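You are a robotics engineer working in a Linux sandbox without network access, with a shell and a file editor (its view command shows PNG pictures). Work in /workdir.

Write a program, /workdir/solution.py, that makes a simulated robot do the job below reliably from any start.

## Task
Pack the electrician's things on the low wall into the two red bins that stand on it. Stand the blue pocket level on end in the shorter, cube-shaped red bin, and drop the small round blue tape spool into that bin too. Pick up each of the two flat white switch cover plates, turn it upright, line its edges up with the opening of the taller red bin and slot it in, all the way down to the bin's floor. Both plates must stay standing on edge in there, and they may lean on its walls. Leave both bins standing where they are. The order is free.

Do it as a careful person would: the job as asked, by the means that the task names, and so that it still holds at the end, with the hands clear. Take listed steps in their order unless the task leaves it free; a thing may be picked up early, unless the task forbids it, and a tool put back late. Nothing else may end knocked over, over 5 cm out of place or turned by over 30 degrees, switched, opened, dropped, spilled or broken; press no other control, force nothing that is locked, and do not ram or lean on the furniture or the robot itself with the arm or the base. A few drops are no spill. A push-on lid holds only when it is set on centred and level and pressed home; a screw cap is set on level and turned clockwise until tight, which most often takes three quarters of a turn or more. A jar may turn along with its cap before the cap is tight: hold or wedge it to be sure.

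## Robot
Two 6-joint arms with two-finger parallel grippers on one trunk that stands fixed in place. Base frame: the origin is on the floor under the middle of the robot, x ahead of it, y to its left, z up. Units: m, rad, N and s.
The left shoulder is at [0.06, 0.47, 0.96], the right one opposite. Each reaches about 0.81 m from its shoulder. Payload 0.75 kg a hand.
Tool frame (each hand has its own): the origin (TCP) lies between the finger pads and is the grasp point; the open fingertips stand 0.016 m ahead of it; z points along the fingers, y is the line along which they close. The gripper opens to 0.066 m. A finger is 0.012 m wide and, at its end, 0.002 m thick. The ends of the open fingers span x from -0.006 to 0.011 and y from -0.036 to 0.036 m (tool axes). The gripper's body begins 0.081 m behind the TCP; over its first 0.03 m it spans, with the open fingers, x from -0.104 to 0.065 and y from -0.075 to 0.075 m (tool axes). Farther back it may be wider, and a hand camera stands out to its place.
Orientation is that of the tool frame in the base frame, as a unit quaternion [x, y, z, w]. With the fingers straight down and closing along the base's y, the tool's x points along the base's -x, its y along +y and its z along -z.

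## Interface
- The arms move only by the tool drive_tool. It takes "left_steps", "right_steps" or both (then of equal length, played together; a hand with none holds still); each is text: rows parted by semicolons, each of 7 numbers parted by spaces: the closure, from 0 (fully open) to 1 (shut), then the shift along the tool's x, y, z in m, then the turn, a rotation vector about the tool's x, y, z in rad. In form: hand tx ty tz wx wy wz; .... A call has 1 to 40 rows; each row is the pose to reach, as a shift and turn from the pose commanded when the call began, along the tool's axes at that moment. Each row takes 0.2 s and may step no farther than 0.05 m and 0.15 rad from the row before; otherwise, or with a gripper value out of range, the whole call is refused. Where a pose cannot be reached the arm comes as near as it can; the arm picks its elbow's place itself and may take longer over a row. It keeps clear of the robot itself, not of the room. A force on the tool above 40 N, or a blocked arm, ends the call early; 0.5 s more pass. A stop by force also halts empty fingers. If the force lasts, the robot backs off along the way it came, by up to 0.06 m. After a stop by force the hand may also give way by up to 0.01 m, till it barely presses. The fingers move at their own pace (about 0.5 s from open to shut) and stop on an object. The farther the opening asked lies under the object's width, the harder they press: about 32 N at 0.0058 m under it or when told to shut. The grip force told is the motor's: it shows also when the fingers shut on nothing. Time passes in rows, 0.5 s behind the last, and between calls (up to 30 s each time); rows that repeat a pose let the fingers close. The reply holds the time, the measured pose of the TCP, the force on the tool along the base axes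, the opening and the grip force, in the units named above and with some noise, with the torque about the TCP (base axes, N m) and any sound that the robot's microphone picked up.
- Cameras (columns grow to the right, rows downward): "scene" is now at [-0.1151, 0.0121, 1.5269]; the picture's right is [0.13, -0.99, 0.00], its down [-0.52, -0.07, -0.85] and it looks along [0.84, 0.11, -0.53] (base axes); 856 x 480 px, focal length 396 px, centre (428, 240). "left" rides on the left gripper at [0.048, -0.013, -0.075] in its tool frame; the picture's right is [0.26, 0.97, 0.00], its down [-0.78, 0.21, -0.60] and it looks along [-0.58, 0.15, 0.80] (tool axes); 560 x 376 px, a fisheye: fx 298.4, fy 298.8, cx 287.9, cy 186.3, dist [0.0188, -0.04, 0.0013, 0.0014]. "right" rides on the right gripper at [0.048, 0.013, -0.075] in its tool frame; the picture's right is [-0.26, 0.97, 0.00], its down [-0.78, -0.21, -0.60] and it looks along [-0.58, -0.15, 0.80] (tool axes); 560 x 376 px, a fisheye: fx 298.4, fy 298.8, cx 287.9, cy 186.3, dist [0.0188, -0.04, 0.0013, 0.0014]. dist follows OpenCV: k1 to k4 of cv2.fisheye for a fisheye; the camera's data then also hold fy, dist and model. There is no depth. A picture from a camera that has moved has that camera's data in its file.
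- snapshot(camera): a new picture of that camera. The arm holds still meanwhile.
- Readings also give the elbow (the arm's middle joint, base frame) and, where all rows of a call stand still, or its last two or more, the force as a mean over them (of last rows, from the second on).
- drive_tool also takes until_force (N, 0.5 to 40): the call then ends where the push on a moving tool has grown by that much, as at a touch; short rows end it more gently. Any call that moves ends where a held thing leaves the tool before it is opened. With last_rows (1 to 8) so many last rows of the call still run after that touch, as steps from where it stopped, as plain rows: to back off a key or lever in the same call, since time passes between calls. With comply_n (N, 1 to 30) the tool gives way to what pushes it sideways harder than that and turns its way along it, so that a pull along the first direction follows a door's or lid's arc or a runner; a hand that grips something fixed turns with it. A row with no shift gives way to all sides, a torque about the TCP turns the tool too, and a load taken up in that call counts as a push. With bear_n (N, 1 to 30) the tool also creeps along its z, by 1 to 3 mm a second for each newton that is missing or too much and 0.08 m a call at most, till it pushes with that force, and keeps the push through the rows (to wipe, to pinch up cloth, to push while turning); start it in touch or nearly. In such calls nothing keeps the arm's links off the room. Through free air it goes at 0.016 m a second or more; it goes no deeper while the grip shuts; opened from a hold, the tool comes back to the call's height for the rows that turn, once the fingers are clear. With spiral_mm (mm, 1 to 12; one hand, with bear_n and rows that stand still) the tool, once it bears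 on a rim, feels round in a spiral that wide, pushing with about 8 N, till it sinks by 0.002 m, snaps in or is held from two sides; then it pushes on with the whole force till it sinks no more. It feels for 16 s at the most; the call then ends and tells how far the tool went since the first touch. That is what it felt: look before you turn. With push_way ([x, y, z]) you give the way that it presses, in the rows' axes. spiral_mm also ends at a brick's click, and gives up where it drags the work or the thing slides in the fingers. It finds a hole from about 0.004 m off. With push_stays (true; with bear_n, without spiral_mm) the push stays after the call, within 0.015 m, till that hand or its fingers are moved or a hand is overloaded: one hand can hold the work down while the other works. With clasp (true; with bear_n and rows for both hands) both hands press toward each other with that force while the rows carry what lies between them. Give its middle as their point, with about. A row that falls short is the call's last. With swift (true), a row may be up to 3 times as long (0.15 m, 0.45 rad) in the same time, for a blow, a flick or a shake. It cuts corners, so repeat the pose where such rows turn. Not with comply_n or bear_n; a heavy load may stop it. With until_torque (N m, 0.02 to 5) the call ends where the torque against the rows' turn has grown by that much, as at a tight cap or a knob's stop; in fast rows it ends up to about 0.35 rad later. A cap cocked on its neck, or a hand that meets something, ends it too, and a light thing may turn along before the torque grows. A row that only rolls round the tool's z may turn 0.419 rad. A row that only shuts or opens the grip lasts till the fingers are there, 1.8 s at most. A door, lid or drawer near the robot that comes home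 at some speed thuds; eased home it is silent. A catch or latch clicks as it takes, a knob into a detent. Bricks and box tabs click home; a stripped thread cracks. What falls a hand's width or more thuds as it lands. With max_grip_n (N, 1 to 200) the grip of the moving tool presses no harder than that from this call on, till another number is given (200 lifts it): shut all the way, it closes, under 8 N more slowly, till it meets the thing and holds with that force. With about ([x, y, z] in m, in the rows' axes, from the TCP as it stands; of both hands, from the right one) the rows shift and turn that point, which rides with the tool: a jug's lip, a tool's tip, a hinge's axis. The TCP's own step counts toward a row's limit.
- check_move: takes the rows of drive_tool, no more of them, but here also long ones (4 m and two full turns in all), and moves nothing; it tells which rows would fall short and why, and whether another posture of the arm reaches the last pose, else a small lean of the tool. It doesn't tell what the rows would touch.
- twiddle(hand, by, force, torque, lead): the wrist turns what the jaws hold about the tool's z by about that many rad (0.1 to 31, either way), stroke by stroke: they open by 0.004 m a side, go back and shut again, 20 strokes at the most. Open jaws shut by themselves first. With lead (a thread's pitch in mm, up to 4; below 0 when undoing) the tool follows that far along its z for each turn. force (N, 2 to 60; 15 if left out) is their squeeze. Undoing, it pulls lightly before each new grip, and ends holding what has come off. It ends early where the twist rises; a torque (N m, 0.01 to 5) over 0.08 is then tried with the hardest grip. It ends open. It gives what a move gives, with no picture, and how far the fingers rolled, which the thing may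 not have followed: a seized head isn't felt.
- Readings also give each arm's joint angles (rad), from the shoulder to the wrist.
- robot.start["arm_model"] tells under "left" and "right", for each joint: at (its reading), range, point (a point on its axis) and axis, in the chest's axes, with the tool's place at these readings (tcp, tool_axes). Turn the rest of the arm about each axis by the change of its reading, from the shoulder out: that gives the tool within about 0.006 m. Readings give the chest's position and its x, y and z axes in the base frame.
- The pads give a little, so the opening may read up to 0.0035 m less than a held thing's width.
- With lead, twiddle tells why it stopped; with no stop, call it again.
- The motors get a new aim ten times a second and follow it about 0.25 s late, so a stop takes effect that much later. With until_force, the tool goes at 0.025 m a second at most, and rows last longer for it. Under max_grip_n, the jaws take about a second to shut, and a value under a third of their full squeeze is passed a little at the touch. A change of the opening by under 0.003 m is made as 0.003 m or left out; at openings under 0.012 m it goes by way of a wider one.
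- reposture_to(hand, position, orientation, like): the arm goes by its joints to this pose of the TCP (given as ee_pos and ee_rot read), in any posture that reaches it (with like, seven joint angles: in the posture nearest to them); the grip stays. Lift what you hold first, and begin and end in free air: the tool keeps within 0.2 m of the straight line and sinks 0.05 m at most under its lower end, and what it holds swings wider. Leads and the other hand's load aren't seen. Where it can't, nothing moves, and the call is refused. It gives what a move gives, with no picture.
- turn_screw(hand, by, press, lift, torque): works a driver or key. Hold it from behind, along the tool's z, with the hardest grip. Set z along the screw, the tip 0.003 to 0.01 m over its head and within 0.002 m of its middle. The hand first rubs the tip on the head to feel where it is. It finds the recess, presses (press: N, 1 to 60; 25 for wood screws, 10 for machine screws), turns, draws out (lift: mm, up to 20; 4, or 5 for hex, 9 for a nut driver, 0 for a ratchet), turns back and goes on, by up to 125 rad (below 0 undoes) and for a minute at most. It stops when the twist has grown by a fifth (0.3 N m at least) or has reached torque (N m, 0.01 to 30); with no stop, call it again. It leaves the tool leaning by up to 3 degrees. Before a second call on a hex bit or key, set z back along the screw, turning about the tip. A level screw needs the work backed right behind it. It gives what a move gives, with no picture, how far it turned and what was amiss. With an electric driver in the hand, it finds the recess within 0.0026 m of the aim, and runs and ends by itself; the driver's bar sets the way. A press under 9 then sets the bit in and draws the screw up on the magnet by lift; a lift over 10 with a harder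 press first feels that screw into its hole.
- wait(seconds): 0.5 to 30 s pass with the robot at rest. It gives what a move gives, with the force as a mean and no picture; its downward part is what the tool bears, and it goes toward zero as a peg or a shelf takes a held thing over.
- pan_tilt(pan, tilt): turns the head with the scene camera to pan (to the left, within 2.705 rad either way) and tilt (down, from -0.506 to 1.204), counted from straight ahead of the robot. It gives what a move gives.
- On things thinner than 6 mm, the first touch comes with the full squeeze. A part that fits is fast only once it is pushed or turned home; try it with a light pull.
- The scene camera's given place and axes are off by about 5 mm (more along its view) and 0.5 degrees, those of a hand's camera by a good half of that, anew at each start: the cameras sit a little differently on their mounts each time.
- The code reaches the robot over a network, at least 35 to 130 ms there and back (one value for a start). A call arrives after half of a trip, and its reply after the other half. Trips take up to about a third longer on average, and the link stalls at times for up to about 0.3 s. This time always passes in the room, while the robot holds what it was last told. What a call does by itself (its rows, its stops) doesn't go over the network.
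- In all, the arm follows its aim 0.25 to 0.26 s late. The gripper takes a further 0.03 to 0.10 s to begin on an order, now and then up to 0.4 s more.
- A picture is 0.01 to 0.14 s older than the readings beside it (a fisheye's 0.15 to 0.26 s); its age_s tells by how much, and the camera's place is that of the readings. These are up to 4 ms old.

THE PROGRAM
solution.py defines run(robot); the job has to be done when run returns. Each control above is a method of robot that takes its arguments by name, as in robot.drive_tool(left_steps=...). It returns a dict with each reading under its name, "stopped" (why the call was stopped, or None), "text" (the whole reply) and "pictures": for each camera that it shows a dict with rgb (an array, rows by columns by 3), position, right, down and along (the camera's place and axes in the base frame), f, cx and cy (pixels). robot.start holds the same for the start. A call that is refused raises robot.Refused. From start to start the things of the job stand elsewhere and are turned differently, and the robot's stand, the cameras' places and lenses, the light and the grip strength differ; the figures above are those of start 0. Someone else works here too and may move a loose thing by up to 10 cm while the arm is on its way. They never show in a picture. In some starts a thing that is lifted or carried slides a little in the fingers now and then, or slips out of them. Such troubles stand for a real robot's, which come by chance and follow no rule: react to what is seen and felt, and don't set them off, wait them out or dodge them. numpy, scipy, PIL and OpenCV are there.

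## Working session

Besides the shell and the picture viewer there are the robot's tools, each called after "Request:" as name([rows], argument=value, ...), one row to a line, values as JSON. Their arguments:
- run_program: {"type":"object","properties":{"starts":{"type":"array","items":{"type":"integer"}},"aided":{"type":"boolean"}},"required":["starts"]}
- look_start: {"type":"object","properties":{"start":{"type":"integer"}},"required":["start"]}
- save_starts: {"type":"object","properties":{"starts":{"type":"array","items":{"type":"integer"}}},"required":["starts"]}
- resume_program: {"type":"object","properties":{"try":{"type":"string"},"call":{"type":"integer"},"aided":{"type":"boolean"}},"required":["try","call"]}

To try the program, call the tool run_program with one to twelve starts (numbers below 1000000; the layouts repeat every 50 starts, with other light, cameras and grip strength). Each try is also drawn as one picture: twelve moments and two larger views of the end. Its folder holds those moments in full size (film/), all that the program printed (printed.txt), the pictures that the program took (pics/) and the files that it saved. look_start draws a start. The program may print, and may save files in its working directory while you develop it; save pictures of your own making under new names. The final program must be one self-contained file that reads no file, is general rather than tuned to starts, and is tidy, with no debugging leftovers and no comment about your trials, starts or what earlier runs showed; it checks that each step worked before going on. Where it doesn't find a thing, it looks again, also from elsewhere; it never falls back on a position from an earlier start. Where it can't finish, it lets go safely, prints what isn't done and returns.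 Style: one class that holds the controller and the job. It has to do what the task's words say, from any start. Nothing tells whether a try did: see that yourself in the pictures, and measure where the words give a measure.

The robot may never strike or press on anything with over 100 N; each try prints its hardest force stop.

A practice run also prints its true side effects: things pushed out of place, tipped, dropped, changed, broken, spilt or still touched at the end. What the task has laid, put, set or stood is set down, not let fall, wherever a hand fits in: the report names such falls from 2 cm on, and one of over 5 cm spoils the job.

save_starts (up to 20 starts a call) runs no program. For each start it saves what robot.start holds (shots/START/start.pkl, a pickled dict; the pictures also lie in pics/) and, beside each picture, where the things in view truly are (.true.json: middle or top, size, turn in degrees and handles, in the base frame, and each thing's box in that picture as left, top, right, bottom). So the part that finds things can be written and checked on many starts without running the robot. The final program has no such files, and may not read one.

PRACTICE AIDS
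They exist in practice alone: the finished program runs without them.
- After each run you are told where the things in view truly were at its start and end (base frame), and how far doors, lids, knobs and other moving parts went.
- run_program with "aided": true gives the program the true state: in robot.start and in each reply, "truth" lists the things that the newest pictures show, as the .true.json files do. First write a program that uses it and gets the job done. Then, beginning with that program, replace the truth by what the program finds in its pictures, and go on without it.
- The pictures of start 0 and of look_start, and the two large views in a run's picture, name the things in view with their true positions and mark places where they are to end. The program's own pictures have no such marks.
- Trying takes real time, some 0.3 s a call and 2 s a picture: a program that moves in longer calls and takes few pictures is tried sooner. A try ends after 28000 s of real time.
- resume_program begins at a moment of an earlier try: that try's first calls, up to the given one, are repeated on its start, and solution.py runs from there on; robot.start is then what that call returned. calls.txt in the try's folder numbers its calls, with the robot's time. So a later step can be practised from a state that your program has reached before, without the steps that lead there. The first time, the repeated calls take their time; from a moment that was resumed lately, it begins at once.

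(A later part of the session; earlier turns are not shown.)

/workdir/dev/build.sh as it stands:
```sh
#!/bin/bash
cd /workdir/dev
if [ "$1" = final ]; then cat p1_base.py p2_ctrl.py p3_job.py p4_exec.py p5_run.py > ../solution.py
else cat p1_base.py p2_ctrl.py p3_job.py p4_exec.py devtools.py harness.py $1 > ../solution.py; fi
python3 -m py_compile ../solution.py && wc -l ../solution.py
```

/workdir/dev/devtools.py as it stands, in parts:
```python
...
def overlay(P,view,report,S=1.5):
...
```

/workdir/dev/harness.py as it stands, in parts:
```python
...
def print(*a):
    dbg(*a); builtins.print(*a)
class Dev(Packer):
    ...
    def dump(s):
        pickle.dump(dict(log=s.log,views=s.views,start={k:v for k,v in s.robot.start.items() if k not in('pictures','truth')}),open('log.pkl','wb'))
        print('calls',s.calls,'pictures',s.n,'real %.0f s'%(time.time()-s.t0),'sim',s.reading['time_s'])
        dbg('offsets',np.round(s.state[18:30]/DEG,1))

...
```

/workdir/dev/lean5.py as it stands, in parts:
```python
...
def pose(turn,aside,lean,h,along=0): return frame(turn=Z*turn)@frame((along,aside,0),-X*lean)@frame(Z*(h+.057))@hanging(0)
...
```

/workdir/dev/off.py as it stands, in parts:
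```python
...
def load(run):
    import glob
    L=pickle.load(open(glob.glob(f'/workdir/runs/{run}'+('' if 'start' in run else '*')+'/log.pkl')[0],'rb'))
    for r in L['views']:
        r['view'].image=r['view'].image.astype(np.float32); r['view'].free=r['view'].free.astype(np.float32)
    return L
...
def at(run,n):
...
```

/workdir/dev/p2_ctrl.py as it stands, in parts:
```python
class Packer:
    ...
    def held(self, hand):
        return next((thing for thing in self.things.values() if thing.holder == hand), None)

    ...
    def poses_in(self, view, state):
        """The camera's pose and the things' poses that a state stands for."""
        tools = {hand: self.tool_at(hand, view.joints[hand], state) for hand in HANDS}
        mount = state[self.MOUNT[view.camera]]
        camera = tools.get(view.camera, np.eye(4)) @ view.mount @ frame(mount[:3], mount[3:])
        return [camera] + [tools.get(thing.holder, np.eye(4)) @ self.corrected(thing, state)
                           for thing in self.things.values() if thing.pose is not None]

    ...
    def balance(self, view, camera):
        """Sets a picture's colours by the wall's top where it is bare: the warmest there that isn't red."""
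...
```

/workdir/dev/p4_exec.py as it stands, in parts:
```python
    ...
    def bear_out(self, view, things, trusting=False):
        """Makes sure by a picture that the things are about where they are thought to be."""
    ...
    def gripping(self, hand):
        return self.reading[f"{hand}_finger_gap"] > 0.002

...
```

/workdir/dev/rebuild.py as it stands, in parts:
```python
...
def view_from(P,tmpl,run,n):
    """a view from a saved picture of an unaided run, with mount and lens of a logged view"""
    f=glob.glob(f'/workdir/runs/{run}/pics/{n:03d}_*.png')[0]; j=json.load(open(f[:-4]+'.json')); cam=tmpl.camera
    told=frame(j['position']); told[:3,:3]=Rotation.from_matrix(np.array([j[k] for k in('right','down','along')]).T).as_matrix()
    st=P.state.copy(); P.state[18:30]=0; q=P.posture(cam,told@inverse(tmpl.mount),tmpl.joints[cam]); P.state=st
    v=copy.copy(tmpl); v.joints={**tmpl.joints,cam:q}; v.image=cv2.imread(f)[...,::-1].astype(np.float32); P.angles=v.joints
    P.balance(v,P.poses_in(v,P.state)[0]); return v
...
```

Request:
resume_program(try="054_start507", call=59, aided=true)

```text
start 507: the program ran to its end; ended at 70 s after 2 calls; force stops 0; side effects: red bin1 was pushed out of place; torpedo is still touched; picture: runs/057_start507/film.png
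truly, at the start (base frame, m): pocket level middle [0.557, 0.135, 0.883], turned 55.0 degrees; thread tape spool middle [0.547, -0.023, 0.878], turned 6.0 degrees; switch cover plate middle [0.55, -0.33, 0.875], turned -90.0 degrees; switch cover plate middle [0.56, -0.447, 0.875], turned -90.0 degrees; tall parts bin middle [0.552, -0.171, 0.939], turned -82.0 degrees
truly, at the end (base frame, m): pocket level middle [0.653, 0.437, 0.953], turned 7.0 degrees; thread tape spool middle [0.547, -0.023, 0.878], turned 6.0 degrees; switch cover plate middle [0.55, -0.33, 0.875], turned -90.0 degrees; switch cover plate middle [0.56, -0.447, 0.875], turned -90.0 degrees; parts bin middle [0.668, 0.435, 0.905], turned 114.0 degrees; key bunch middle [0.57, 0.557, 0.879], turned -90.0 degrees; scribe strip middle [0.665, 0.61, 0.876], turned -86.0 degrees; front door key middle [0.609, 0.619, 0.873], turned to 0.0 degrees (shut -22.0, open 22.0); shed door key middle [0.531, 0.619, 0.873], turned to -0.0 degrees (shut -22.0, open 22.0); side door key middle [0.57, 0.639, 0.873], turned to 0.0 degrees (shut -22.0, open 22.0); bottle cap middle [0.575, -0.691, 1.162], turned -90.0 degrees; steel water bottle middle [0.575, -0.691, 0.997], turned -90.0 degrees; sealed wire nut pack middle [0.564, -0.576, 0.906], turned -100.0 degrees; white rag middle [0.615, 0.81, 0.882], its own corners [[0.492, 0.863, 0.81], [0.582, 0.672, 0.883], [0.775, 0.753, 0.875], [0.645, 0.952, 0.877]], 67% lying open
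truly, parts that move: front door key turns from -22 (shut) to 22 (open) degrees: 0 at the start, 0 to 0 on the way, 0 at the end; shed door key turns from -22 (shut) to 22 (open) degrees: -0 at the start, -0 to -0 on the way, -0 at the end; side door key turns from -22 (shut) to 22 (open) degrees: 0 at the start, 0 to 0 on the way, 0 at the end
tcp [0.6288, 0.4248, 1.0227] [0.83, 0.156, 0.526, -0.099] 0.0315 [3.2, -1.5, 6.6] [0.271, 0.286, 0.0, 1.707, -1.403, 0.581, -1.464]
{'name': 'pocket level', 'centre': [0.653, 0.437, 0.953], 'size': [0.17, 0.032, 0.022], 'yaw': 7.0, 'tilt': 97, 'foot_top_z': [0.866, 1.039]}
{'name': 'parts bin', 'centre': [0.668, 0.435, 0.905], 'size': [0.1, 0.1, 0.095], 'yaw': 114.0, 'tilt': 23, 'foot_top_z': [0.835, 0.975]}
```

Request:
resume_program(try="054_start507", call=54, aided=true)

```text
start 507: the program ran to its end; ended at 64 s after 2 calls; force stops 0; side effects: red bin1 was pushed out of place; torpedo is still touched; picture: runs/058_start507/film.png
truly, at the start (base frame, m): pocket level middle [0.557, 0.135, 0.883], turned 55.0 degrees; thread tape spool middle [0.547, -0.023, 0.878], turned 6.0 degrees; switch cover plate middle [0.55, -0.33, 0.875], turned -90.0 degrees; switch cover plate middle [0.56, -0.447, 0.875], turned -90.0 degrees; tall parts bin middle [0.552, -0.171, 0.939], turned -82.0 degrees
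truly, at the end (base frame, m): pocket level middle [0.649, 0.437, 0.964], turned 7.0 degrees; parts bin top [0.62, 0.448, 0.876], turned 116.0 degrees; thread tape spool middle [0.547, -0.023, 0.878], turned 6.0 degrees; switch cover plate middle [0.55, -0.33, 0.875], turned -90.0 degrees; switch cover plate middle [0.56, -0.447, 0.875], turned -90.0 degrees; parts bin middle [0.62, 0.448, 0.919], turned 116.0 degrees; key bunch middle [0.57, 0.557, 0.879], turned -90.0 degrees; scribe strip middle [0.665, 0.61, 0.876], turned -86.0 degrees; front door key middle [0.609, 0.619, 0.873], turned to 0.0 degrees (shut -22.0, open 22.0); shed door key middle [0.531, 0.619, 0.873], turned to -0.0 degrees (shut -22.0, open 22.0); side door key middle [0.57, 0.639, 0.873], turned to 0.0 degrees (shut -22.0, open 22.0); bottle cap middle [0.575, -0.691, 1.162], turned -90.0 degrees; steel water bottle middle [0.575, -0.691, 0.997], turned -90.0 degrees; sealed wire nut pack middle [0.564, -0.576, 0.906], turned -100.0 degrees; white rag middle [0.615, 0.81, 0.882], its own corners [[0.492, 0.863, 0.81], [0.582, 0.672, 0.883], [0.775, 0.753, 0.875], [0.645, 0.952, 0.877]], 67% lying open
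truly, parts that move: front door key turns from -22 (shut) to 22 (open) degrees: 0 at the start, 0 to 0 on the way, 0 at the end; shed door key turns from -22 (shut) to 22 (open) degrees: -0 at the start, -0 to -0 on the way, -0 at the end; side door key turns from -22 (shut) to 22 (open) degrees: 0 at the start, 0 to 0 on the way, 0 at the end
tcp [0.6255, 0.4255, 1.0346] [0.834, 0.156, 0.519, -0.101] 0.0315 [-14.8, 5.4, -1.5] [0.271, 0.262, 0.0, 1.691, -1.319, 0.595, -1.559]
{'name': 'pocket level', 'centre': [0.649, 0.437, 0.964], 'size': [0.17, 0.032, 0.022], 'yaw': 7.0, 'tilt': 97, 'foot_top_z': [0.878, 1.05]}
{'name': 'parts bin', 'top': [0.62, 0.448, 0.876], 'size': [0.08, 0.08], 'yaw': 116.0}
{'name': 'parts bin', 'centre': [0.62, 0.448, 0.919], 'size': [0.1, 0.1, 0.095], 'yaw': 116.0, 'tilt': 0, 'foot_top_z': [0.872, 0.967]}
```

```bash
cd /workdir/dev; ./build.sh x4.py; cat x4.py | head -70; cat t55.py | head -30
```

```text
2170 ../solution.py
def experiment(P): P.work()
exec(open('off.py').read())
import glob
run=sys.argv[1]; L=load(run); ims=[]
for n in map(int,sys.argv[2].split(',')):
    P,v=at(L,n); r=P.fit(v); im=overlay(P,v,r.report,1.3)
    t=[t for t in P.things.values() if t.holder]
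    if v.camera=='scene' and t:
        cam=P.poses_in(v,P.state)[0]; c=project(v.lens,cam,P.place(t[0])[None,:3,3])[0]
        raw=np.clip(v.image*1.25,0,255).astype(np.uint8)[...,::-1].copy(); x0,y0=int(c[0])-70,int(c[1])-55
        im=cv2.resize(raw[max(0,y0):y0+94,x0:x0+140],None,fx=4,fy=4,interpolation=cv2.INTER_CUBIC)
        for u in _PX.get(t[0].name,[]): cv2.circle(im,tuple(int(a) for a in (u+.5-[x0,max(0,y0)])*4),1,(0,255,0),-1)
    im=cv2.resize(im,(560,376)); cv2.putText(im,str(n),(5,20),0,.7,(0,255,255),2); ims.append(im)
    if t:
        T=t[0].pose; tr=[k for k in truthlist(v) if k['name']==TRUE_NAME[t[0].name] and 'centre' in k]
        tr=min(tr,key=lambda k:np.linalg.norm(k['centre']-P.place(t[0])[:3,3])) if tr else None
        print(n,v.camera,'est in hand',T[:3,3]*1e3,'true centre in hand',tr and carried(inverse(P.tool(t[0].holder)),np.array(tr['centre']))*1e3,{k:(round(q.match,2),round(q.worst,2),q.shown) for k,q in r.report.items() if k==t[0].name})
while len(ims)%3: ims.append(ims[0]*0)
cv2.imwrite('/tmp/a.png',np.vstack([np.hstack(ims[i:i+3]) for i in range(0,len(ims),3)]))
```

Request:
run_program(starts=[507], aided=true)

```text
start 507: the program ran to its end; ended at 420 s after 338 calls; force stops 0; side effects: none; picture: runs/059_start507/film.png
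truly, at the start (base frame, m): pocket level middle [0.557, 0.135, 0.883], turned 55.0 degrees; thread tape spool middle [0.547, -0.023, 0.878], turned 6.0 degrees; switch cover plate middle [0.55, -0.33, 0.875], turned -90.0 degrees; switch cover plate middle [0.56, -0.447, 0.875], turned -90.0 degrees; tall parts bin middle [0.552, -0.171, 0.939], turned -82.0 degrees
truly, at the end (base frame, m): pocket level middle [0.602, 0.422, 0.961], turned 168.0 degrees; parts bin top [0.569, 0.437, 0.876], turned 109.0 degrees; thread tape spool middle [0.554, 0.445, 0.882], turned 35.0 degrees; switch cover plate middle [0.55, -0.17, 0.933], turned 4.0 degrees; tall parts bin top [0.552, -0.169, 0.876], turned -81.0 degrees; switch cover plate middle [0.566, -0.166, 0.933], turned 7.0 degrees; bottle cap middle [0.575, -0.691, 1.162], turned -90.0 degrees; steel water bottle middle [0.575, -0.691, 0.997], turned -90.0 degrees; sealed wire nut pack middle [0.564, -0.576, 0.906], turned -100.0 degrees; shed door key middle [0.531, 0.619, 0.873], turned to -0.0 degrees (shut -22.0, open 22.0); parts bin middle [0.569, 0.437, 0.919], turned 109.0 degrees; key bunch middle [0.57, 0.557, 0.879], turned -90.0 degrees; side door key middle [0.57, 0.639, 0.873], turned to 0.0 degrees (shut -22.0, open 22.0)
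truly, parts that move: front door key turns from -22 (shut) to 22 (open) degrees: 0 at the start, 0 to 0 on the way, 0 at the end; shed door key turns from -22 (shut) to 22 (open) degrees: -0 at the start, -0 to -0 on the way, -0 at the end; side door key turns from -22 (shut) to 22 (open) degrees: 0 at the start, 0 to 0 on the way, 0 at the end
calls 338 pictures 78 real 398 s sim 420.4
```

```bash
cd /workdir/dev; cat rebuild.py | head -60; echo ------; cat off.py; echo -----; cat ../runs/054_start507/pics/053_left.json | head -c 900; ls ../runs/054_start507
```

```text
from off import *
import glob,os
def view_from(P,tmpl,run,n):
    """a view from a saved picture of an unaided run, with mount and lens of a logged view"""
    f=glob.glob(f'/workdir/runs/{run}/pics/{n:03d}_*.png')[0]; j=json.load(open(f[:-4]+'.json')); cam=tmpl.camera
    told=frame(j['position']); told[:3,:3]=Rotation.from_matrix(np.array([j[k] for k in('right','down','along')]).T).as_matrix()
    st=P.state.copy(); P.state[18:30]=0; q=P.posture(cam,told@inverse(tmpl.mount),tmpl.joints[cam]); P.state=st
    v=copy.copy(tmpl); v.joints={**tmpl.joints,cam:q}; v.image=cv2.imread(f)[...,::-1].astype(np.float32); P.angles=v.joints
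    P.balance(v,P.poses_in(v,P.state)[0]); return v
def inside_of(P,view,vessel):
    camera, steps = P.poses_in(view, P.state)[0], np.linspace(-0.46, 0.46, 80)
    spots = carried(vessel.pose, np.array(list(itertools.product(steps, steps, [0.5]))) * vessel.model.size)
    pixels = project(view.lens, camera, spots).reshape(len(steps), len(steps), 2)
    return Record(view=view, eye=camera[:3, 3], rays=unit(spots - camera[:3, 3]),
                      free=sampled(view.free, pixels) > 0.99, rgb=sampled(cv2.blur(view.image, (2, 2)), pixels))
------
import pickle,sys,json,copy
exec(open('/workdir/dev/p1_base.py').read()+open('/workdir/dev/p2_ctrl.py').read()+open('/workdir/dev/p3_job.py').read()+open('/workdir/dev/p4_exec.py').read()+open('/workdir/dev/devtools.py').read())
np.set_printoptions(precision=2,suppress=True,linewidth=200)
class Fake:
    Refused=Exception
    def __init__(s,st): s.start=st
def load(run):
    import glob
    L=pickle.load(open(glob.glob(f'/workdir/runs/{run}'+('' if 'start' in run else '*')+'/log.pkl')[0],'rb'))
    for r in L['views']:
        r['view'].image=r['view'].image.astype(np.float32); r['view'].free=r['view'].free.astype(np.float32)
    return L
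def restore(L,r):
    P=Packer(Fake(L['start'])); P.reading=r['reading']; P.state=r['state'].copy(); P.covariance=r['cov'].copy()
    for k,(p,h) in r['things'].items(): P.things[k].pose=p; P.things[k].holder=h
    return P
def truthlist(v): return v.truth if isinstance(v.truth,list) else (v.truth or {}).get('things',[])
def at(run,n):
    L=run if isinstance(run,dict) else load(run); r=[r for r in L['views'] if r['n']==n][0]; P=restore(L,r); v=r['view']; P.angles=v.joints
    for k,x in r.get('extra',{}).items(): P.things[k].packed=x['packed']; P.things[k].inside=x['inside']; P.things[k].stand=x['stand']
    for h in HANDS: P.arms[h].goal=v.joints[h]
    first=[q for q in L['views'] if q['n']>3][0]
    ys=[placed(P.things[k].model.body,p).points[:,1] for k,(p,h) in first['things'].items() if p is not None and k!='wall' and not h]
    P.span=(min(y.min() for y in ys),max(y.max() for y in ys))
    P.fence_off()
    return P,v
-----
{"position": [0.5421, 0.4141, 1.2119], "right": [0.4161, -0.8811, 0.2249], "down": [-0.7679, -0.4729, -0.4321], "along": [0.487, 0.007, -0.8733], "f": 298.4, "cx": 287.9, "cy": 186.3, "fy": 298.8, "dist": [0.0188, -0.04, 0.0013, 0.0014], "model": "fisheye", "age_s": 0.181}calls.txt
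film
film.png
pics
printed.txt
solution.py
```

```bash
cd /workdir/dev; head -60 ../runs/059_start507/debug.txt | cut -c1-190
```

```text
 v03 c11 scene sur 4 wall 0.90/41; tall 0.81/64; cube 0.86/51 (12,4,0,1°); leve 0.88/46 (14,4,-0,-0°); spoo 0.93/24 (15,3,0,0°); firs 0.97/30 (12,5,-0,-0°); seco 0.57/39 (13,4,-0,-1°);
   c12 gap 0.066 -> 0.0660
 v04 c15 left sur 4 wall 1.00/41; cube 0.92/116 (11,5,0,1°); leve 0.71/17 (11,3,-0,0°);
 v05 c18 left sur 7 cube 0.90/125 (8,5,0,0°); leve 0.94/35 (9,4,-0,0°);
  PLAN level 0.6s ('cl 0.0128', array([ 0.83,  0.74,  0.84, -0.33,  1.37,  1.83]), '', '', '')
 v06 c21 left sur 2 wall 0.99/30; cube 0.84/62 (8,5,0,0°); leve 0.84/160 (9,3,-0,1°);
 v07 c24 left sur 3 wall 0.99/25; cube 0.86/49 (8,5,0,0°); leve 0.82/160 (8,3,-0,1°);
 v08 c27 left sur 1 wall 1.00/23; cube 0.76/38 (8,5,0,0°); leve 0.85/160 (8,2,-0,1°);
   c28 gap 0.000 -> 0.0335
   RECONSIDER v9 level 0.48/0.37/104 True moved 13 mm 12°
 v09 c31 left sur 0 wall 1.00/6; cube 0.85/23 (8,5,0,0°); leve 0.95/110 (9,2,1,-1°);
  PLAN cube bin 0.0s ('cl 0.0200', array([ 0.3 ,  0.06,  1.62, -0.97,  0.69, -2.  ]), '', '', '')
   ROUTE [(583, 146, 1001), (586, 177, 1042), (589, 209, 1058), (592, 241, 1069), (594, 272, 1077), (597, 304, 1082), (600, 335, 1085), (603, 367, 1086), (606, 398, 1084), (608, 430, 1070)]
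 v10 c44 left sur 9 cube 0.98/54 (8,5,0,0°); leve 0.84/112 (5,6,6,29°);
 v11 c46 scene sur 0 wall 0.89/43; tall 0.82/64; cube 0.90/39 (8,5,0,0°); leve 0.14/4 (5,6,5,30°); spoo 0.93/24 (11,3,0,0°); firs 0.98/30 (8,4,-0,0°); seco 0.56/39 (9,3,-0,-1°);
 v12 c50 left sur 2 cube 0.98/53 (8,4,0,0°); leve 0.82/113 (7,6,5,25°);
 v13 c53 left sur 1 cube 0.99/54 (8,4,0,0°); leve 0.83/95 (7,6,4,42°);
   release left at [0.5919 0.424  1.0321] err [0.5 1.  4.3] 0.7° F [1.6, -0.8, 7.4] gap 0.0315
   c58 gap 0.052 -> 0.0515
   c60 gap 0.066 -> 0.0660
 v14 c65 left sur 8 cube 0.85/112 (7,6,0,0°); leve 0.49/55 (6,8,-0,-18°); spoo 0.67/13 (11,4,0,0°);
   TRUTH v14 [('pocket l', (0.602, 0.422, 0.961), 169.0), ('parts bi', (0.569, 0.437, 0.919), 109.0)]
   LEVEL of 1 match 0.92 worst 0.86 shown 57 lean 1
  PLAN spool 0.0s ('cl 0.0100', array([ 0.8 ,  0.73,  1.01, -0.02,  0.74, -0.02]), '', '', '')
 v15 c70 left sur 7 wall 0.90/16; tall 0.80/61 (7,4,1,0°); spoo 0.81/111 (10,3,0,0°);
 v16 c73 left sur 4 wall 0.95/16; tall 0.83/63 (7,3,1,-0°); spoo 0.79/138 (9,4,0,0°);
 v17 c76 left sur 6 wall 0.96/17; tall 0.98/39 (7,3,1,-0°); spoo 0.73/138 (9,5,0,0°);
   c77 gap 0.000 -> 0.0411
   c78 gap 0.000 -> 0.0403
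 v18 c81 left sur 3 wall 0.36/9; tall 0.37/28 (7,3,1,-0°); spoo 0.91/107 (8,4,0,0°);
   ROUTE [(556, -18, 913), (561, 56, 913), (567, 132, 913), (572, 207, 912), (577, 283, 911)]
  PLAN cube bin 0.6s ('cl 0.0068', array([-0.  ,  0.18,  1.58,  0.18,  0.89, -0.45]), '', '', '')
   ROUTE [(577, 283, 911), (574, 283, 956), (570, 330, 975), (566, 389, 989), (563, 448, 1001)]
 v19 c91 left sur 8 cube 0.95/50 (6,6,0,1°); leve 0.90/40 (9,5,-0,39°); spoo 0.81/107 (4,6,2,0°);
 v20 c95 left sur 5 cube 0.88/47 (6,6,0,1°); leve 0.94/43 (6,6,-0,6°); spoo 0.78/105 (5,6,1,0°);
   release left at [0.5635 0.4495 0.9876] err [0.2 1.8 3.6] 0.3° F [2.5, 0.4, 6.6] gap 0.0403
   c97 gap 0.060 -> 0.0603
   c101 gap 0.066 -> 0.0660
 v21 c106 left sur 4 cube 0.96/113 (6,6,0,1°); leve 0.53/55 (7,6,-0,-7°);
   TRUTH v21 [('pocket l', (0.602, 0.422, 0.961), 168.0), ('thread t', (0.554, 0.445, 0.882), 35.0), ('parts bi', (0.569, 0.437, 0.919), 109.0)]
   LEVEL of 1 match 0.92 worst 0.90 shown 57 lean 2
   SPOOL blue 0.092
   c109 gap 0.066 -> 0.0660
 v22 c112 right sur 4 wall 0.99/56; tall 0.90/105 (8,3,1,-0°); firs 0.91/76 (8,4,-0,-0°); seco 0.94/107 (8,3,-0,-0°);
 v23 c115 right sur 5 tall 0.93/114 (6,2,1,1°); firs 0.99/6 (8,3,-0,-0°); seco 0.97/109 (8,3,-0,0°);
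  PLAN second plate 1.8s ('cl 0.0101', array([ 0.31,  0.42,  1.42, -0.1 ,  1.06,  0.38]), '', '', '')
 v24 c120 right sur 3 wall 1.00/22; tall 0.96/20 (7,2,1,1°); firs 0.98/81 (7,3,-0,-0°); seco 0.97/99 (8,3,-0,-0°);
 v25 c123 right sur 1 wall 1.00/30; tall 0.99/9 (7,2,1,1°); firs 0.99/52 (7,2,-0,-0°); seco 0.97/95 (8,3,-0,-0°);
 v26 c126 right sur 8 wall 0.99/32; tall 1.00/6 (7,2,1,1°); firs 0.99/40 (7,2,-0,0°); seco 0.93/100 (8,2,-0,-0°);
 v27 c130 right sur 1 wall 1.00/8; tall 0.94/43 (6,2,1,1°); firs 1.00/55 (7,2,-0,-0°); seco 0.99/104 (8,2,-0,-0°);
   STROKE press 6 turned 28 short 12
  PLAN second plate 0.4s ('cl 0.0105', array([ 0.33,  0.59,  1.11, -0.02,  1.44,  2.67]), '', '', '')
 v28 c135 right sur 4 tall 0.87/35 (7,3,1,1°); firs 0.71/10 (7,2,-0,-0°); seco 0.94/131 (7,2,-0,0°);
 v29 c138 right sur 1 tall 0.86/25 (7,2,1,1°); firs 0.99/11 (7,2,-0,-0°); seco 0.86/119 (7,2,-0,0°);
 v30 c141 right sur 8 tall 0.87/23 (7,2,1,0°); firs 0.86/11 (7,2,-0,-0°); seco 0.78/117 (7,1,-0,0°);
 v31 c145 right sur 0 firs 0.98/70 (7,2,-0,-0°); seco 0.90/130 (7,3,-0,-0°);
   STROKE press 8 turned 19 short 7
  PLAN second plate 0.3s ('cl 0.0105', array([ 0.33,  0.57,  1.16, -0.02,  1.41,  2.69]), '', '', '')
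 v32 c148 right sur 1 tall 0.91/33 (7,2,1,0°); seco 0.89/123 (7,2,-0,-0°);
 v33 c151 right sur 1 tall 0.93/23 (7,2,1,0°); firs 0.94/9 (7,2,-0,-0°); seco 0.86/117 (7,2,-0,-0°);
```

```bash
cd /workdir/dev; sed -n '/def outline_of\|def measure\|def fit/,/def find_wall\|def viewpoint/p' p2_ctrl.py | head -190
```

```text
    def fit(self, view, only=None):
        """Fits the outlines to a picture; gives the new state and how well each thing matches."""
        known = [thing for thing in self.things.values() if thing.pose is not None]
        values, vectors = np.linalg.eigh(self.covariance)
        root = (vectors * np.sqrt(np.maximum(values, 0)))[:, values > 1e-12]
        before = np.array(self.poses_in(view, self.state))
        steps = [np.array(self.poses_in(view, self.state + 1e-3 * way)) @ np.linalg.inv(before) for way in root.T]
        twists = np.array([np.column_stack([s[:, :3, 3], s[:, [2, 0, 1], [1, 2, 0]]]) for s in steps]).T * 1e3
        amounts, dropped = np.zeros(root.shape[1]), set()
        for stage, widest in enumerate((45, 30, 20, 12, 7, 4, 3, 3)):
            camera, *poses = self.poses_in(view, self.state + root @ amounts)
            bodies = [thing.model and placed(thing.model.body, pose) for thing, pose in zip(known, poses)]
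            if camera[2, 3] < WALL_TOP + 0.01:
                bodies[0] = placed(WALL, poses[0])
            slopes, misses, weights, noises, reaches, report = [], [], [], [], [], {}
            for k, (thing, pose) in enumerate(zip(known, poses)):
                if not any(thing is other for other in only) if only else thing.packed and thing is not self.level:
                    continue
                others = [body for j, body in enumerate(bodies) if j != k and body
                          and (j * k == 0 or apart(pose, poses[j])[0] < 0.4)]
                points, pixels, normals = self.outline(view, camera, thing, pose, others)
                report[thing.name] = Record(match=0.0, worst=0.0, shown=0)
                if len(points) < 4:
                    continue
                pull = np.column_stack([np.sum((project(view.lens, camera, points + 1e-5 * axis) - pixels) * normals, 1)
                                        for axis in (X, Y, Z)]) * 1e5
                slope = np.hstack([pull, np.cross(points, pull)]) @ (twists[:, k + 1] - twists[:, 0])
                reach = round(np.clip(2.5 * np.linalg.norm(slope, axis=1).max() + 2, 3, widest))
                colour = thing.model.colour if thing.model else "wall"
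                miss, plain, lit = find_edges(view, pixels, normals, colour, reach)
                noise = np.hypot(0.45, 0.0005 * np.linalg.norm(pull, axis=1))
                good = plain > 0.3
                agreement = good * np.exp(-0.5 * (miss / (1.5 * noise)) ** 2)
                report[thing.name] = verdict(agreement, lit | good, unit(pull) @ pose[:3, :2])
                if stage == 6 and report[thing.name].match < 0.3:
                    dropped.add(thing.name)
                if thing.name not in dropped:
                    slopes.append(slope[good])
                    misses.append(miss[good] + slope[good] @ amounts)
                    weights.append(plain[good] * min(0.35, 16 / len(points)))
                    noises.append(noise[good])
                    reaches.append(np.full(good.sum(), reach))
            information = np.eye(len(amounts))
            if not slopes:
                amounts = 0 * amounts
                break
            slope, miss, weight, noise, reach = map(np.concatenate, (slopes, misses, weights, noises, reaches))
            for narrowing in (2, 4, 6, 8):
                scale = np.maximum(reach / narrowing, noise)
                trust = weight / scale ** 2 / (1 + ((miss - slope @ amounts) / (2 * scale)) ** 2) ** 2
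                information = np.eye(len(amounts)) + slope.T @ (slope * trust[:, None])
                amounts = np.linalg.solve(information, slope.T @ (trust * miss))
        return Record(state=self.state + root @ amounts, covariance=root @ np.linalg.solve(information, root.T),
                      report=report, surprise=amounts @ amounts)

    def absorb(self, view):
        """Takes what a picture tells into the filter."""
        for hand, arm in self.arms.items():
            moved = min(1.0, np.abs(view.joints[hand] - arm.calibrated_at).max())
            self.blur(self.JOINTS[hand], np.array([0.05, 0.08, 0.1, 0.2, 0.2, 0.2]) * DEG * math.sqrt(moved))
            arm.calibrated_at = view.joints[hand]
        result = self.fit(view)
        self.state, self.covariance = result.state, result.covariance
        for thing in (thing for thing in self.things.values() if thing.pose is not None):
            thing.pose = self.corrected(thing, self.state)
            self.state[thing.slot] = 0
            if thing.packed and thing is not self.level and self.tall.pose is not None:
                thing.pose = self.tall.pose @ thing.inside
            elif thing is not self.wall and not thing.holder:
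                self.doubt(thing, 0.0003, 0.2 * DEG)
        return view

    def sight_fingers(self, hand):
        """Finds how a hand's camera sits on its mount, from where it shows the open fingers."""
        view, slot = self.take(hand), self.MOUNT[hand]
        view.free[:] = 1
        points, ways = [], []
        for side, k in itertools.product((-1, 1), (0, 2, 3)):
            a, b = (FINGER_OUTLINE[k:k + 2] + Y * self.reading[f"{hand}_finger_gap"] / 2) * [1, side, 1]
            points += list(np.linspace(a, b, 12)[1:-1])
            ways += [side * unit(a - b)] * 10
        points, ways = np.array(points), np.array(ways)

        def pixels_at(error, shift=0.0):
            return project(view.lens, view.mount @ frame(error[:3], error[3:]), points + shift * ways)

        error, prior = np.zeros(6), np.linalg.inv(self.covariance[slot, slot])
        for reach in (25, 20, 12, 8, 5, 3):
            pixels = pixels_at(error)
            normals = unit(pixels_at(error, 1e-4) - pixels)[:, ::-1] * [1, -1]
            miss, plain, _ = find_edges(view, pixels, normals, "dark", reach)
            shifts = np.array([pixels_at(error + 1e-6 * way) - pixels for way in np.eye(6)])
            slope = np.sum(shifts * normals, -1).T * 1e6
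            miss += slope @ error
            for scale in (reach, reach / 3, reach / 5):
                trust = 0.5 * (plain > 0.2) / (1 + ((miss - slope @ error) / scale) ** 2) ** 2
                information = prior + slope.T @ (slope * trust[:, None])
                error = np.linalg.solve(information, slope.T @ (trust * miss))
        if np.mean((plain > 0.2) & (np.abs(miss - slope @ error) < 1)) > 0.7:
            self.state[slot], self.covariance[slot, slot] = error, np.linalg.inv(information)

    def look(self, camera):
        return self.absorb(self.take(camera))

    def try_pose(self, view, thing, pose, spread):
        """Starts a thing afresh at a pose; tells how well the picture bears that out, and the pose fitted."""
        self.put(thing, pose, spread, thing.holder)
        result = self.fit(view, [thing])
        seen = result.report[thing.name]
        seen.score = seen.match * seen.shown / (seen.shown + 10) - 0.002 * result.surprise
        seen.pose = self.corrected(thing, result.state)
        return seen

    def choose(self, view, thing, poses, spread):
        """Starts a thing afresh at whichever of some poses the picture bears out best."""
        best = max((self.try_pose(view, thing, pose, spread) for pose in poses), key=lambda seen: seen.score)
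        self.put(thing, best.pose, spread, thing.holder)
        return best

    # ------------------------------------------------------------ finding things

    def find_wall(self, view):
```

```bash
cd /workdir/dev; cat > t90.py <<'E'
from rebuild import *
L=load('059_start507'); run='054_start507'
P,v9=at(L,9); P.reading=dict(P.reading); P.things['level'].least=.45
tm={r['n']:r['view'] for r in L['views']}
ims=[]
def show(tag,P,v):
    r=P.fit(v); q=r.report
    print(tag,{k:(round(x.match,2),round(x.worst,2),x.shown) for k,x in q.items() if k in('level','cube bin','wall')})
def st(P):
    T=P.level.pose; print('   level in hand',T[:3,3]*1e3,'pitch',np.degrees(math.atan2(T[2,0],T[0,0])).round(1),'axis',T[:3,0],'| cube',P.cube.pose[:3,3]*1e3,'| joints err',np.degrees(P.state[18:24]))
st(P)
for n,k,things in ((37,9,[P.level]),(53,10,[P.cube,P.level]),(55,11,[P.level]),(59,12,[P.cube,P.level]),(63,13,[P.cube,P.level])):
    if k==11:
        v=copy.copy(tm[11]); v.joints=last.joints; v.image=cv2.imread(f'/workdir/runs/{run}/pics/055_scene.png')[...,::-1].astype(np.float32); P.balance(v,P.poses_in(v,P.state)[0])
    else: v=view_from(P,tm[k],run,n); last=v
    show(n,P,v)
    try: P.bear_out(v,things)
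    except Setback as e: print('SETBACK',e)
    st(P); im=overlay(P,v,P.fit(v).report,1.3); ims.append(cv2.resize(im,(560,376)))
while len(ims)%3: ims.append(ims[0]*0)
cv2.imwrite('/tmp/a.png',np.vstack([np.hstack(ims[i:i+3]) for i in range(0,len(ims),3)]))
print('debug run:')
for k in (10,13): Q,v=at(L,k); st(Q)
E
python3 t90.py
```

```text
   level in hand [-55.82   0.    31.67] pitch 165.3 axis [-0.97  0.    0.25] | cube [577.12 441.7  919.5 ] | joints err [-1.02  0.41 -1.01  1.16 -0.18  0.85]
37 {'wall': (np.float64(0.99), np.float64(0.99), 6), 'cube bin': (np.float64(0.86), np.float64(0.81), 23), 'level': (np.float64(0.48), np.float64(0.37), 104)}
   level in hand [-50.79  -2.06  43.89] pitch 153.6 axis [-0.9  -0.03  0.44] | cube [577.09 441.78 919.5 ] | joints err [-1.02  0.41 -1.    1.17 -0.13  0.81]
53 {'wall': (0.0, 0.0, 0), 'cube bin': (np.float64(0.98), np.float64(0.98), 51), 'level': (np.float64(0.54), np.float64(0.42), 96)}
   level in hand [-51.85  -2.26  43.48] pitch 153.7 axis [-0.9  -0.03  0.44] | cube [577.   441.67 919.5 ] | joints err [-1.02  0.5  -1.16  1.13  0.01  0.85]
55 {'wall': (np.float64(0.61), np.float64(0.61), 41), 'cube bin': (np.float64(0.73), np.float64(0.6), 39), 'level': (np.float64(0.01), np.float64(0.01), 5)}
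   level in hand [-51.83  -2.27  43.51] pitch 153.7 axis [-0.9  -0.03  0.44] | cube [577.79 440.84 919.5 ] | joints err [-0.99  0.52 -1.25  1.15 -0.04  0.85]
59 {'wall': (0.0, 0.0, 0), 'cube bin': (np.float64(0.37), np.float64(0.06), 53), 'level': (np.float64(0.72), np.float64(0.58), 88)}
   level in hand [-52.08  -2.33  43.54] pitch 153.8 axis [-0.9  -0.03  0.44] | cube [598.8  446.87 919.5 ] | joints err [-0.99  0.52 -1.24  1.15 -0.04  0.85]
63 {'wall': (0.0, 0.0, 0), 'cube bin': (np.float64(0.02), np.float64(0.0), 52), 'level': (np.float64(0.81), np.float64(0.71), 78)}
   level in hand [-51.77  -2.35  43.67] pitch 153.7 axis [-0.9  -0.02  0.44] | cube [615.04 449.28 919.5 ] | joints err [-0.98  0.52 -1.23  1.15 -0.04  0.86]
debug run:
   level in hand [-50.89  -1.93  43.49] pitch 153.6 axis [-0.9  -0.03  0.44] | cube [577.1  441.77 919.5 ] | joints err [-1.02  0.41 -1.01  1.17 -0.15  0.82]
   level in hand [-49.67  -1.64  48.28] pitch 150.8 axis [-0.87 -0.02  0.49] | cube [576.85 441.29 919.5 ] | joints err [-1.01  0.53 -1.22  1.17  0.11  0.9 ]
```

View /tmp/a.png

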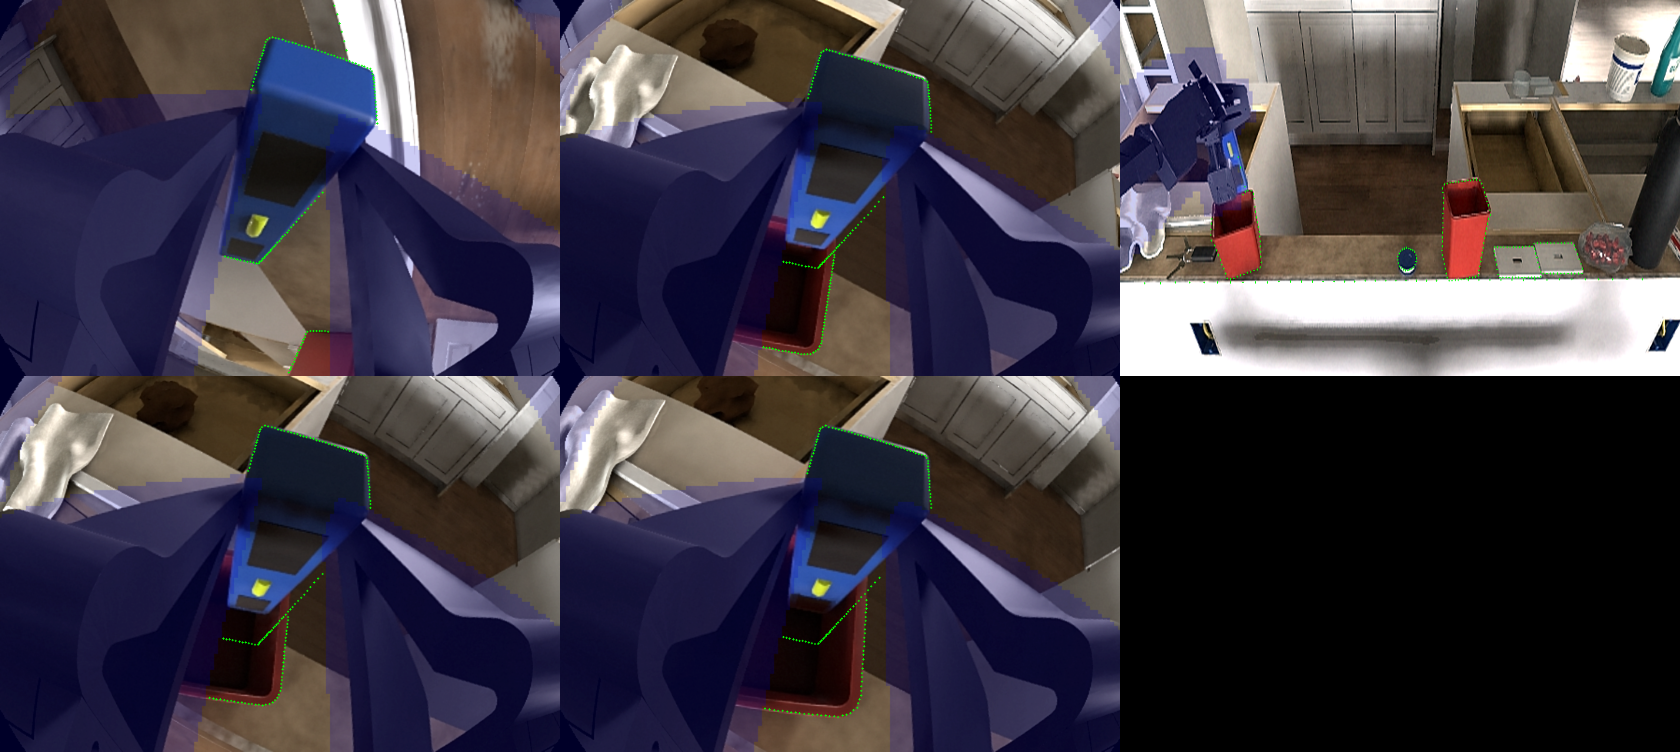

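```bash
cd /workdir/runs; for n in 053_left 059_left 063_left; do python3 -c "
import json,glob
a=json.load(open('054_start507/pics/$n.json')); print('fail',a['position'],a['along'],a['age_s'])"; done; ls 059_start507/pics/*.png | sed -n 12,18p | xargs -n1 basename | tr '\n' ' '; for n in 053_left 059_left 063_left; do python3 -c "
import json,glob
a=json.load(open('059_start507/pics/$n.json')); print('good',a['position'],a['along'],a['age_s'])"; done
```

```text
fail [0.5421, 0.4141, 1.2119] [0.487, 0.007, -0.8733] 0.181
fail [0.542, 0.4148, 1.1722] [0.4899, 0.0017, -0.8718] 0.197
fail [0.5644, 0.419, 1.1329] [0.4876, 0.0083, -0.8731] 0.192
037_left.png 052_left.png 055_scene.png 059_left.png 063_left.png 078_left.png 084_left.png good [0.5447, 0.4162, 1.1753] [0.4436, -0.0054, -0.8962] 0.194
good [0.5449, 0.4163, 1.1375] [0.4436, -0.007, -0.8962] 0.176Traceback (most recent call last):
  File "<string>", line 3, in <module>
    a=json.load(open('059_start507/pics/053_left.json')); print('good',a['position'],a['along'],a['age_s'])
                ~~~~^^^^^^^^^^^^^^^^^^^^^^^^^^^^^^^^^^^
FileNotFoundError: [Errno 2] No such file or directory: '059_start507/pics/053_left.json'
```

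```bash
cd /workdir/dev; ls ../runs/*/log.pkl | wc -l; ls ../runs/*/log.pkl | sed 's/.*runs\///; s/_.*//' | uniq -c | tr '\n' ' '; sed -n '/def outline/,/def fit/p' p2_ctrl.py; sed -n '/def plan_standing/,/def plan_spool/p' p3_job.py | head -60; sed -n '/def recover/,$p' p4_exec.py
```

```text
195
      1 004       2 005       1 006       1 007       2 008       1 009       1 010       1 011       1 012       4 014       6 015       2 020      10 021       8 022      12 023       8 025       8 026      10 027      10 028      10 033       6 034      12 035      12 036      12 037       2 039      10 040       8 041       3 042      10 043      10 044       2 046       8 047       1 059     def outline(self, view, camera, thing, pose, others):
        """The points of a thing's outline that the picture should show, with pixels and normals."""
        eye = camera[:3, 3]
        if thing is self.wall:
            edge = inverse(pose) @ [*eye, 1]
            along = edge[1] + np.tan(np.linspace(-1.2, 1.2, 80)) * math.hypot(edge[0], edge[2])
            points = carried(pose, np.outer(along[(np.abs(along) < 0.7) & (edge[0] < -0.012) & (edge[2] > 0)], Y))
            ways, inward = np.tile(Y, (len(points), 1)), X + Z
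        else:
            parts = [silhouette(eye, carried(pose, skin), view.lens.focal[0]) for skin in skins_in(view, thing.model)]
            if len(parts) == 2:
                for k, (points, ways) in enumerate(list(parts)):
                    alone = np.isinf(first_hit(placed(thing.model.hulls[1 - k], pose), eye, unit(points - eye), 0.0004))
                    parts[k] = points[alone], ways[alone]
            points, ways = (np.vstack(part) for part in zip(*parts))
            inward = pose[:3, 3] - points
        pixels = project(view.lens, camera, points)
        normals = unit(project(view.lens, camera, points + ways * 1e-4) - pixels)[:, ::-1] * [1, -1]
        normals *= -np.sign(np.sum(normals * (project(view.lens, camera, points + inward * 1e-3) - pixels), 1))[:, None]
        shown = (points - eye) @ camera[:3, 2] > 0.02
        if thing.model is MODELS["plate"] and not thing.holder:
            shown &= unit(eye - pose[:3, 3])[2] > 0.35
        if shown.any():
            shown &= sampled(view.free, pixels[:, None] + normals[:, None] * [[-3], [3]]).min(1) > 0.99
            for body in others:
                hit = first_hit(body, eye, unit(points - eye), 0.001)
                shown &= hit > np.linalg.norm(points - eye, axis=1) - 0.004
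        return points[shown], pixels[shown], normals[shown]

    def fit(self, view, only=None):
    def plan_standing(self, hand, grip):
        """How to lower the level, held like this, into a far corner of the cube bin."""
        obstacles, (length, width, thick) = self.obstacles(self.level), self.level.model.size
        floor = frame(Z * (BIN_FLOOR - self.cube.model.size[2] / 2))
        half = self.cube.model.size[0] / 2 - 0.005 - BIN_WALL - 0.005
        corners = {corner: 0.004 * (1 - unit(self.cube.pose[:3, :2] @ corner) @ self.toward(hand, self.cube.pose))
                   for corner in itertools.product((-1, 1), repeat=2)}

        def rate(choice, needed):
            corner, turn = choice
            foot = np.abs(spin(Z, turn * DEG)[:2, :2]) @ [width / 2, thick / 2]
            stand = floor @ frame((*(corner * (half - foot)), length / 2)) @ hanging(turn * DEG)
            path = [frame(Z * height) @ stand for height in (0.11, 0.07, 0.03, 0)]
            poses = [self.cube.pose @ pose @ inverse(grip) for pose in path]
            poses.append(poses[-1] @ frame(-Z * 0.06))
            return self.passage(hand, poses, width + 0.02, obstacles, needed, path=path)

        turns = {turn: 0.003 * (turn % 90 > 0) for turn in range(0, 360, 30)}
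        return best_of(choices(corners, turns), rate, 0.012, 0.003)

    def plan_level(self, hand):
        """A grip across the level, toward the end that will be its top."""
        obstacles = self.obstacles(self.level, wall=False)
        wall = placed(WALL, frame(-Z * 0.008) @ self.wall.pose)
        obstacles, standing = joined([obstacles, wall]), {}

        def rate(choice, needed):
            end, cant, up, tilt, roll = choice
            hold = frame((-up, 0, 0.0002 * abs(cant) - 0.003)) @ pointing(0, tilt * DEG, roll * DEG) @ frame(-FINGERTIP)
            grasp = self.level.pose @ spin(Z, end * DEG) @ spin(X, cant * DEG) @ hold
            poses = [self.stand_off(hand, grasp, -0.06 * grasp[:3, 2]), grasp]
            pick = self.passage(hand, poses, FULL_GAP, obstacles, needed, end=spin(Z, end * DEG))
            if pick and choice[2:] not in standing:
                standing[choice[2:]] = self.plan_standing(hand, inverse(hold))
            if pick and standing[choice[2:]]:
                pick.cost += 0.012 - standing[choice[2:]].score
                return pick
            return None

        return best_of(choices({0: 0, 180: 0}, costs((0, -6, 6, -12, 12), 0.0003),
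                               costs((0.015, 0.025, 0.035, 0.045, 0.06), 0.1, 0.025),
                               costs((0, 15, 30, 45), 0.00005, 30), {0: 0, 180: 0.003}), rate, 0.012, 0.003)

    def plan_hoist(self, hand):
        """How to raise the level till it has room to turn: flat and along the wall, where it would stay if it fell."""
        arm, grip, obstacles = self.arms[hand], self.level.pose, self.obstacles()
        body = joined([hand_model(hand, 32), placed(self.level.model.body, grip)])
        start = self.tool_at(hand, arm.goal)
        middle = carried(start, grip[:3, 3])
        askew = wrapped(math.pi / 2 - heading_of(start[:3, :3] @ grip[:3, 0]), math.pi)
        aside = self.wall.pose[0, 3] + WALL_WIDTH / 2 - middle[0]
        rise = WALL_TOP + self.cube.model.size[2] + 0.04 - middle[2]

        def rate(choice, _):
            along, *shares = choice
            lined_up = [frame(middle + X * aside * share + Y * along, Z * askew * share) @ frame(-middle) @ start
                        for share in shares]
            poses = [self.stand_off(hand, pose, Z * rise * part) for pose, part in zip(lined_up, (0.25, 1))]
            path = subdivided([start, *poses], 0.016, 0.1)[1:]
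            return self.trace(hand, path, arm.goal) and Record(poses=poses, clearance=room(body, path, obstacles))
    def recover(self):
        """Gets the hands out of tight places and finds out where the things are."""
        self.order("wait", seconds=1.0)
        for hand in HANDS:
            load = self.held(hand)
            if load and not self.gripping(hand):
                load.pose = load.holder = None
            if self.held(hand) and not self.arms[hand].way_out and self.place(load)[2, 3] < WALL_TOP + 0.22:
                self.arms[hand].way_out = [self.stand_off(hand, self.tool(hand), Z * 0.02)]
            self.back_out(hand)
            if not self.held(hand):
                if self.arms[hand].gap == 0:
                    self.set_gap(hand, FULL_GAP)
                self.park(hand)
        self.survey()
        if any(self.held(hand) and self.bin_for(self.held(hand)).pose is None for hand in HANDS):
            self.clear_hands()
            self.survey()

    def persist(self, step, tries):
        """Tries a step till it works, looking at everything afresh after each setback."""
        for _ in range(tries):
            try:
                if self.upset and self.wall.pose is not None:
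                    self.recover()
                self.upset = False
                step()
                return
            except (Setback, self.robot.Refused) as setback:
                print(f"Setback: {setback}")
                self.upset = True

    def pack(self, thing):
        if thing is self.spool and thing.touched and thing.pose is None:
            thing.packed = True  # It may have fallen into its bin, which is looked into next.
        for needed in (self.bin_for(thing), thing):
            if needed.pose is None and not needed.packed:
                raise Setback(f"the {needed.name} isn't found")
        if thing is self.level:
            self.pack_level()
        elif thing is self.spool:
            self.pack_spool()
        else:
            self.pack_plate(thing)
        thing.done = True

    def empty_hands(self):
        for hand in HANDS:
            if self.held(hand):
                self.put_back(hand)

    def clear_hands(self):
        self.empty_hands()
        for hand in HANDS:
            self.park(hand)

    def work(self):
        """The level goes in before the spool, which would lie in its way; of the plates, the one nearer to the bin."""
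        self.persist(self.prepare, 3)
        for last_round in (False, True):
            plates = sorted(self.plates, key=lambda plate: math.inf if plate.pose is None else -plate.pose[1, 3])
            for thing in (self.level, self.spool, *plates):
                if not thing.done and (thing is not self.spool or self.level.done or last_round):
                    self.persist(partial(self.pack, thing), 5)
                    self.persist(self.empty_hands, 3)
        self.persist(self.clear_hands, 3)
        for thing in (self.level, self.spool, *self.plates):
            if not (thing.done and thing.packed):
                print(f"Not done: the {thing.name} isn't packed.")
            elif thing is not self.spool and slant_of(thing.pose) > 30 * DEG:
                print(f"The {thing.name} is in its bin, but seems to lean by over 30 degrees.")
```

```bash
cd /workdir/dev; cat > t91.py <<'E'
# collect held-level hand views
from rebuild import *
import re
out=[]
for f in sorted(glob.glob('../runs/*/log.pkl')):
    run=f.split('/')[2]
    if int(run[:3])<33: continue
    try: L=load(run)
    except Exception as e: print(run,e); continue
    for r in L['views']:
        p,h=r['things']['level']
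        if h=='left' and r['view'].camera=='left':
            try: P,v=at(L,r['n'])
            except Exception as e: continue
            if not P.gripping('left'): continue
            side=P.reading['left_finger_gap']<0.0255
            v.image=v.image.astype(np.float16); v.free=v.free.astype(np.float16)
            out.append(dict(run=run,n=r['n'],r=r,start={k:x for k,x in L['start'].items() if k!='pictures'},side=side))
print(len(out)); pickle.dump(out,open('/tmp/held.pkl','wb'))
E
time python3 t91.py; ls -la /tmp/held.pkl
```

```text
437
-rw-r--r-- 1 agent agent 757765628 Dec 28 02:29 /tmp/held.pkl
real	0m32.347s
user	0m22.694s
sys	0m6.166s
```

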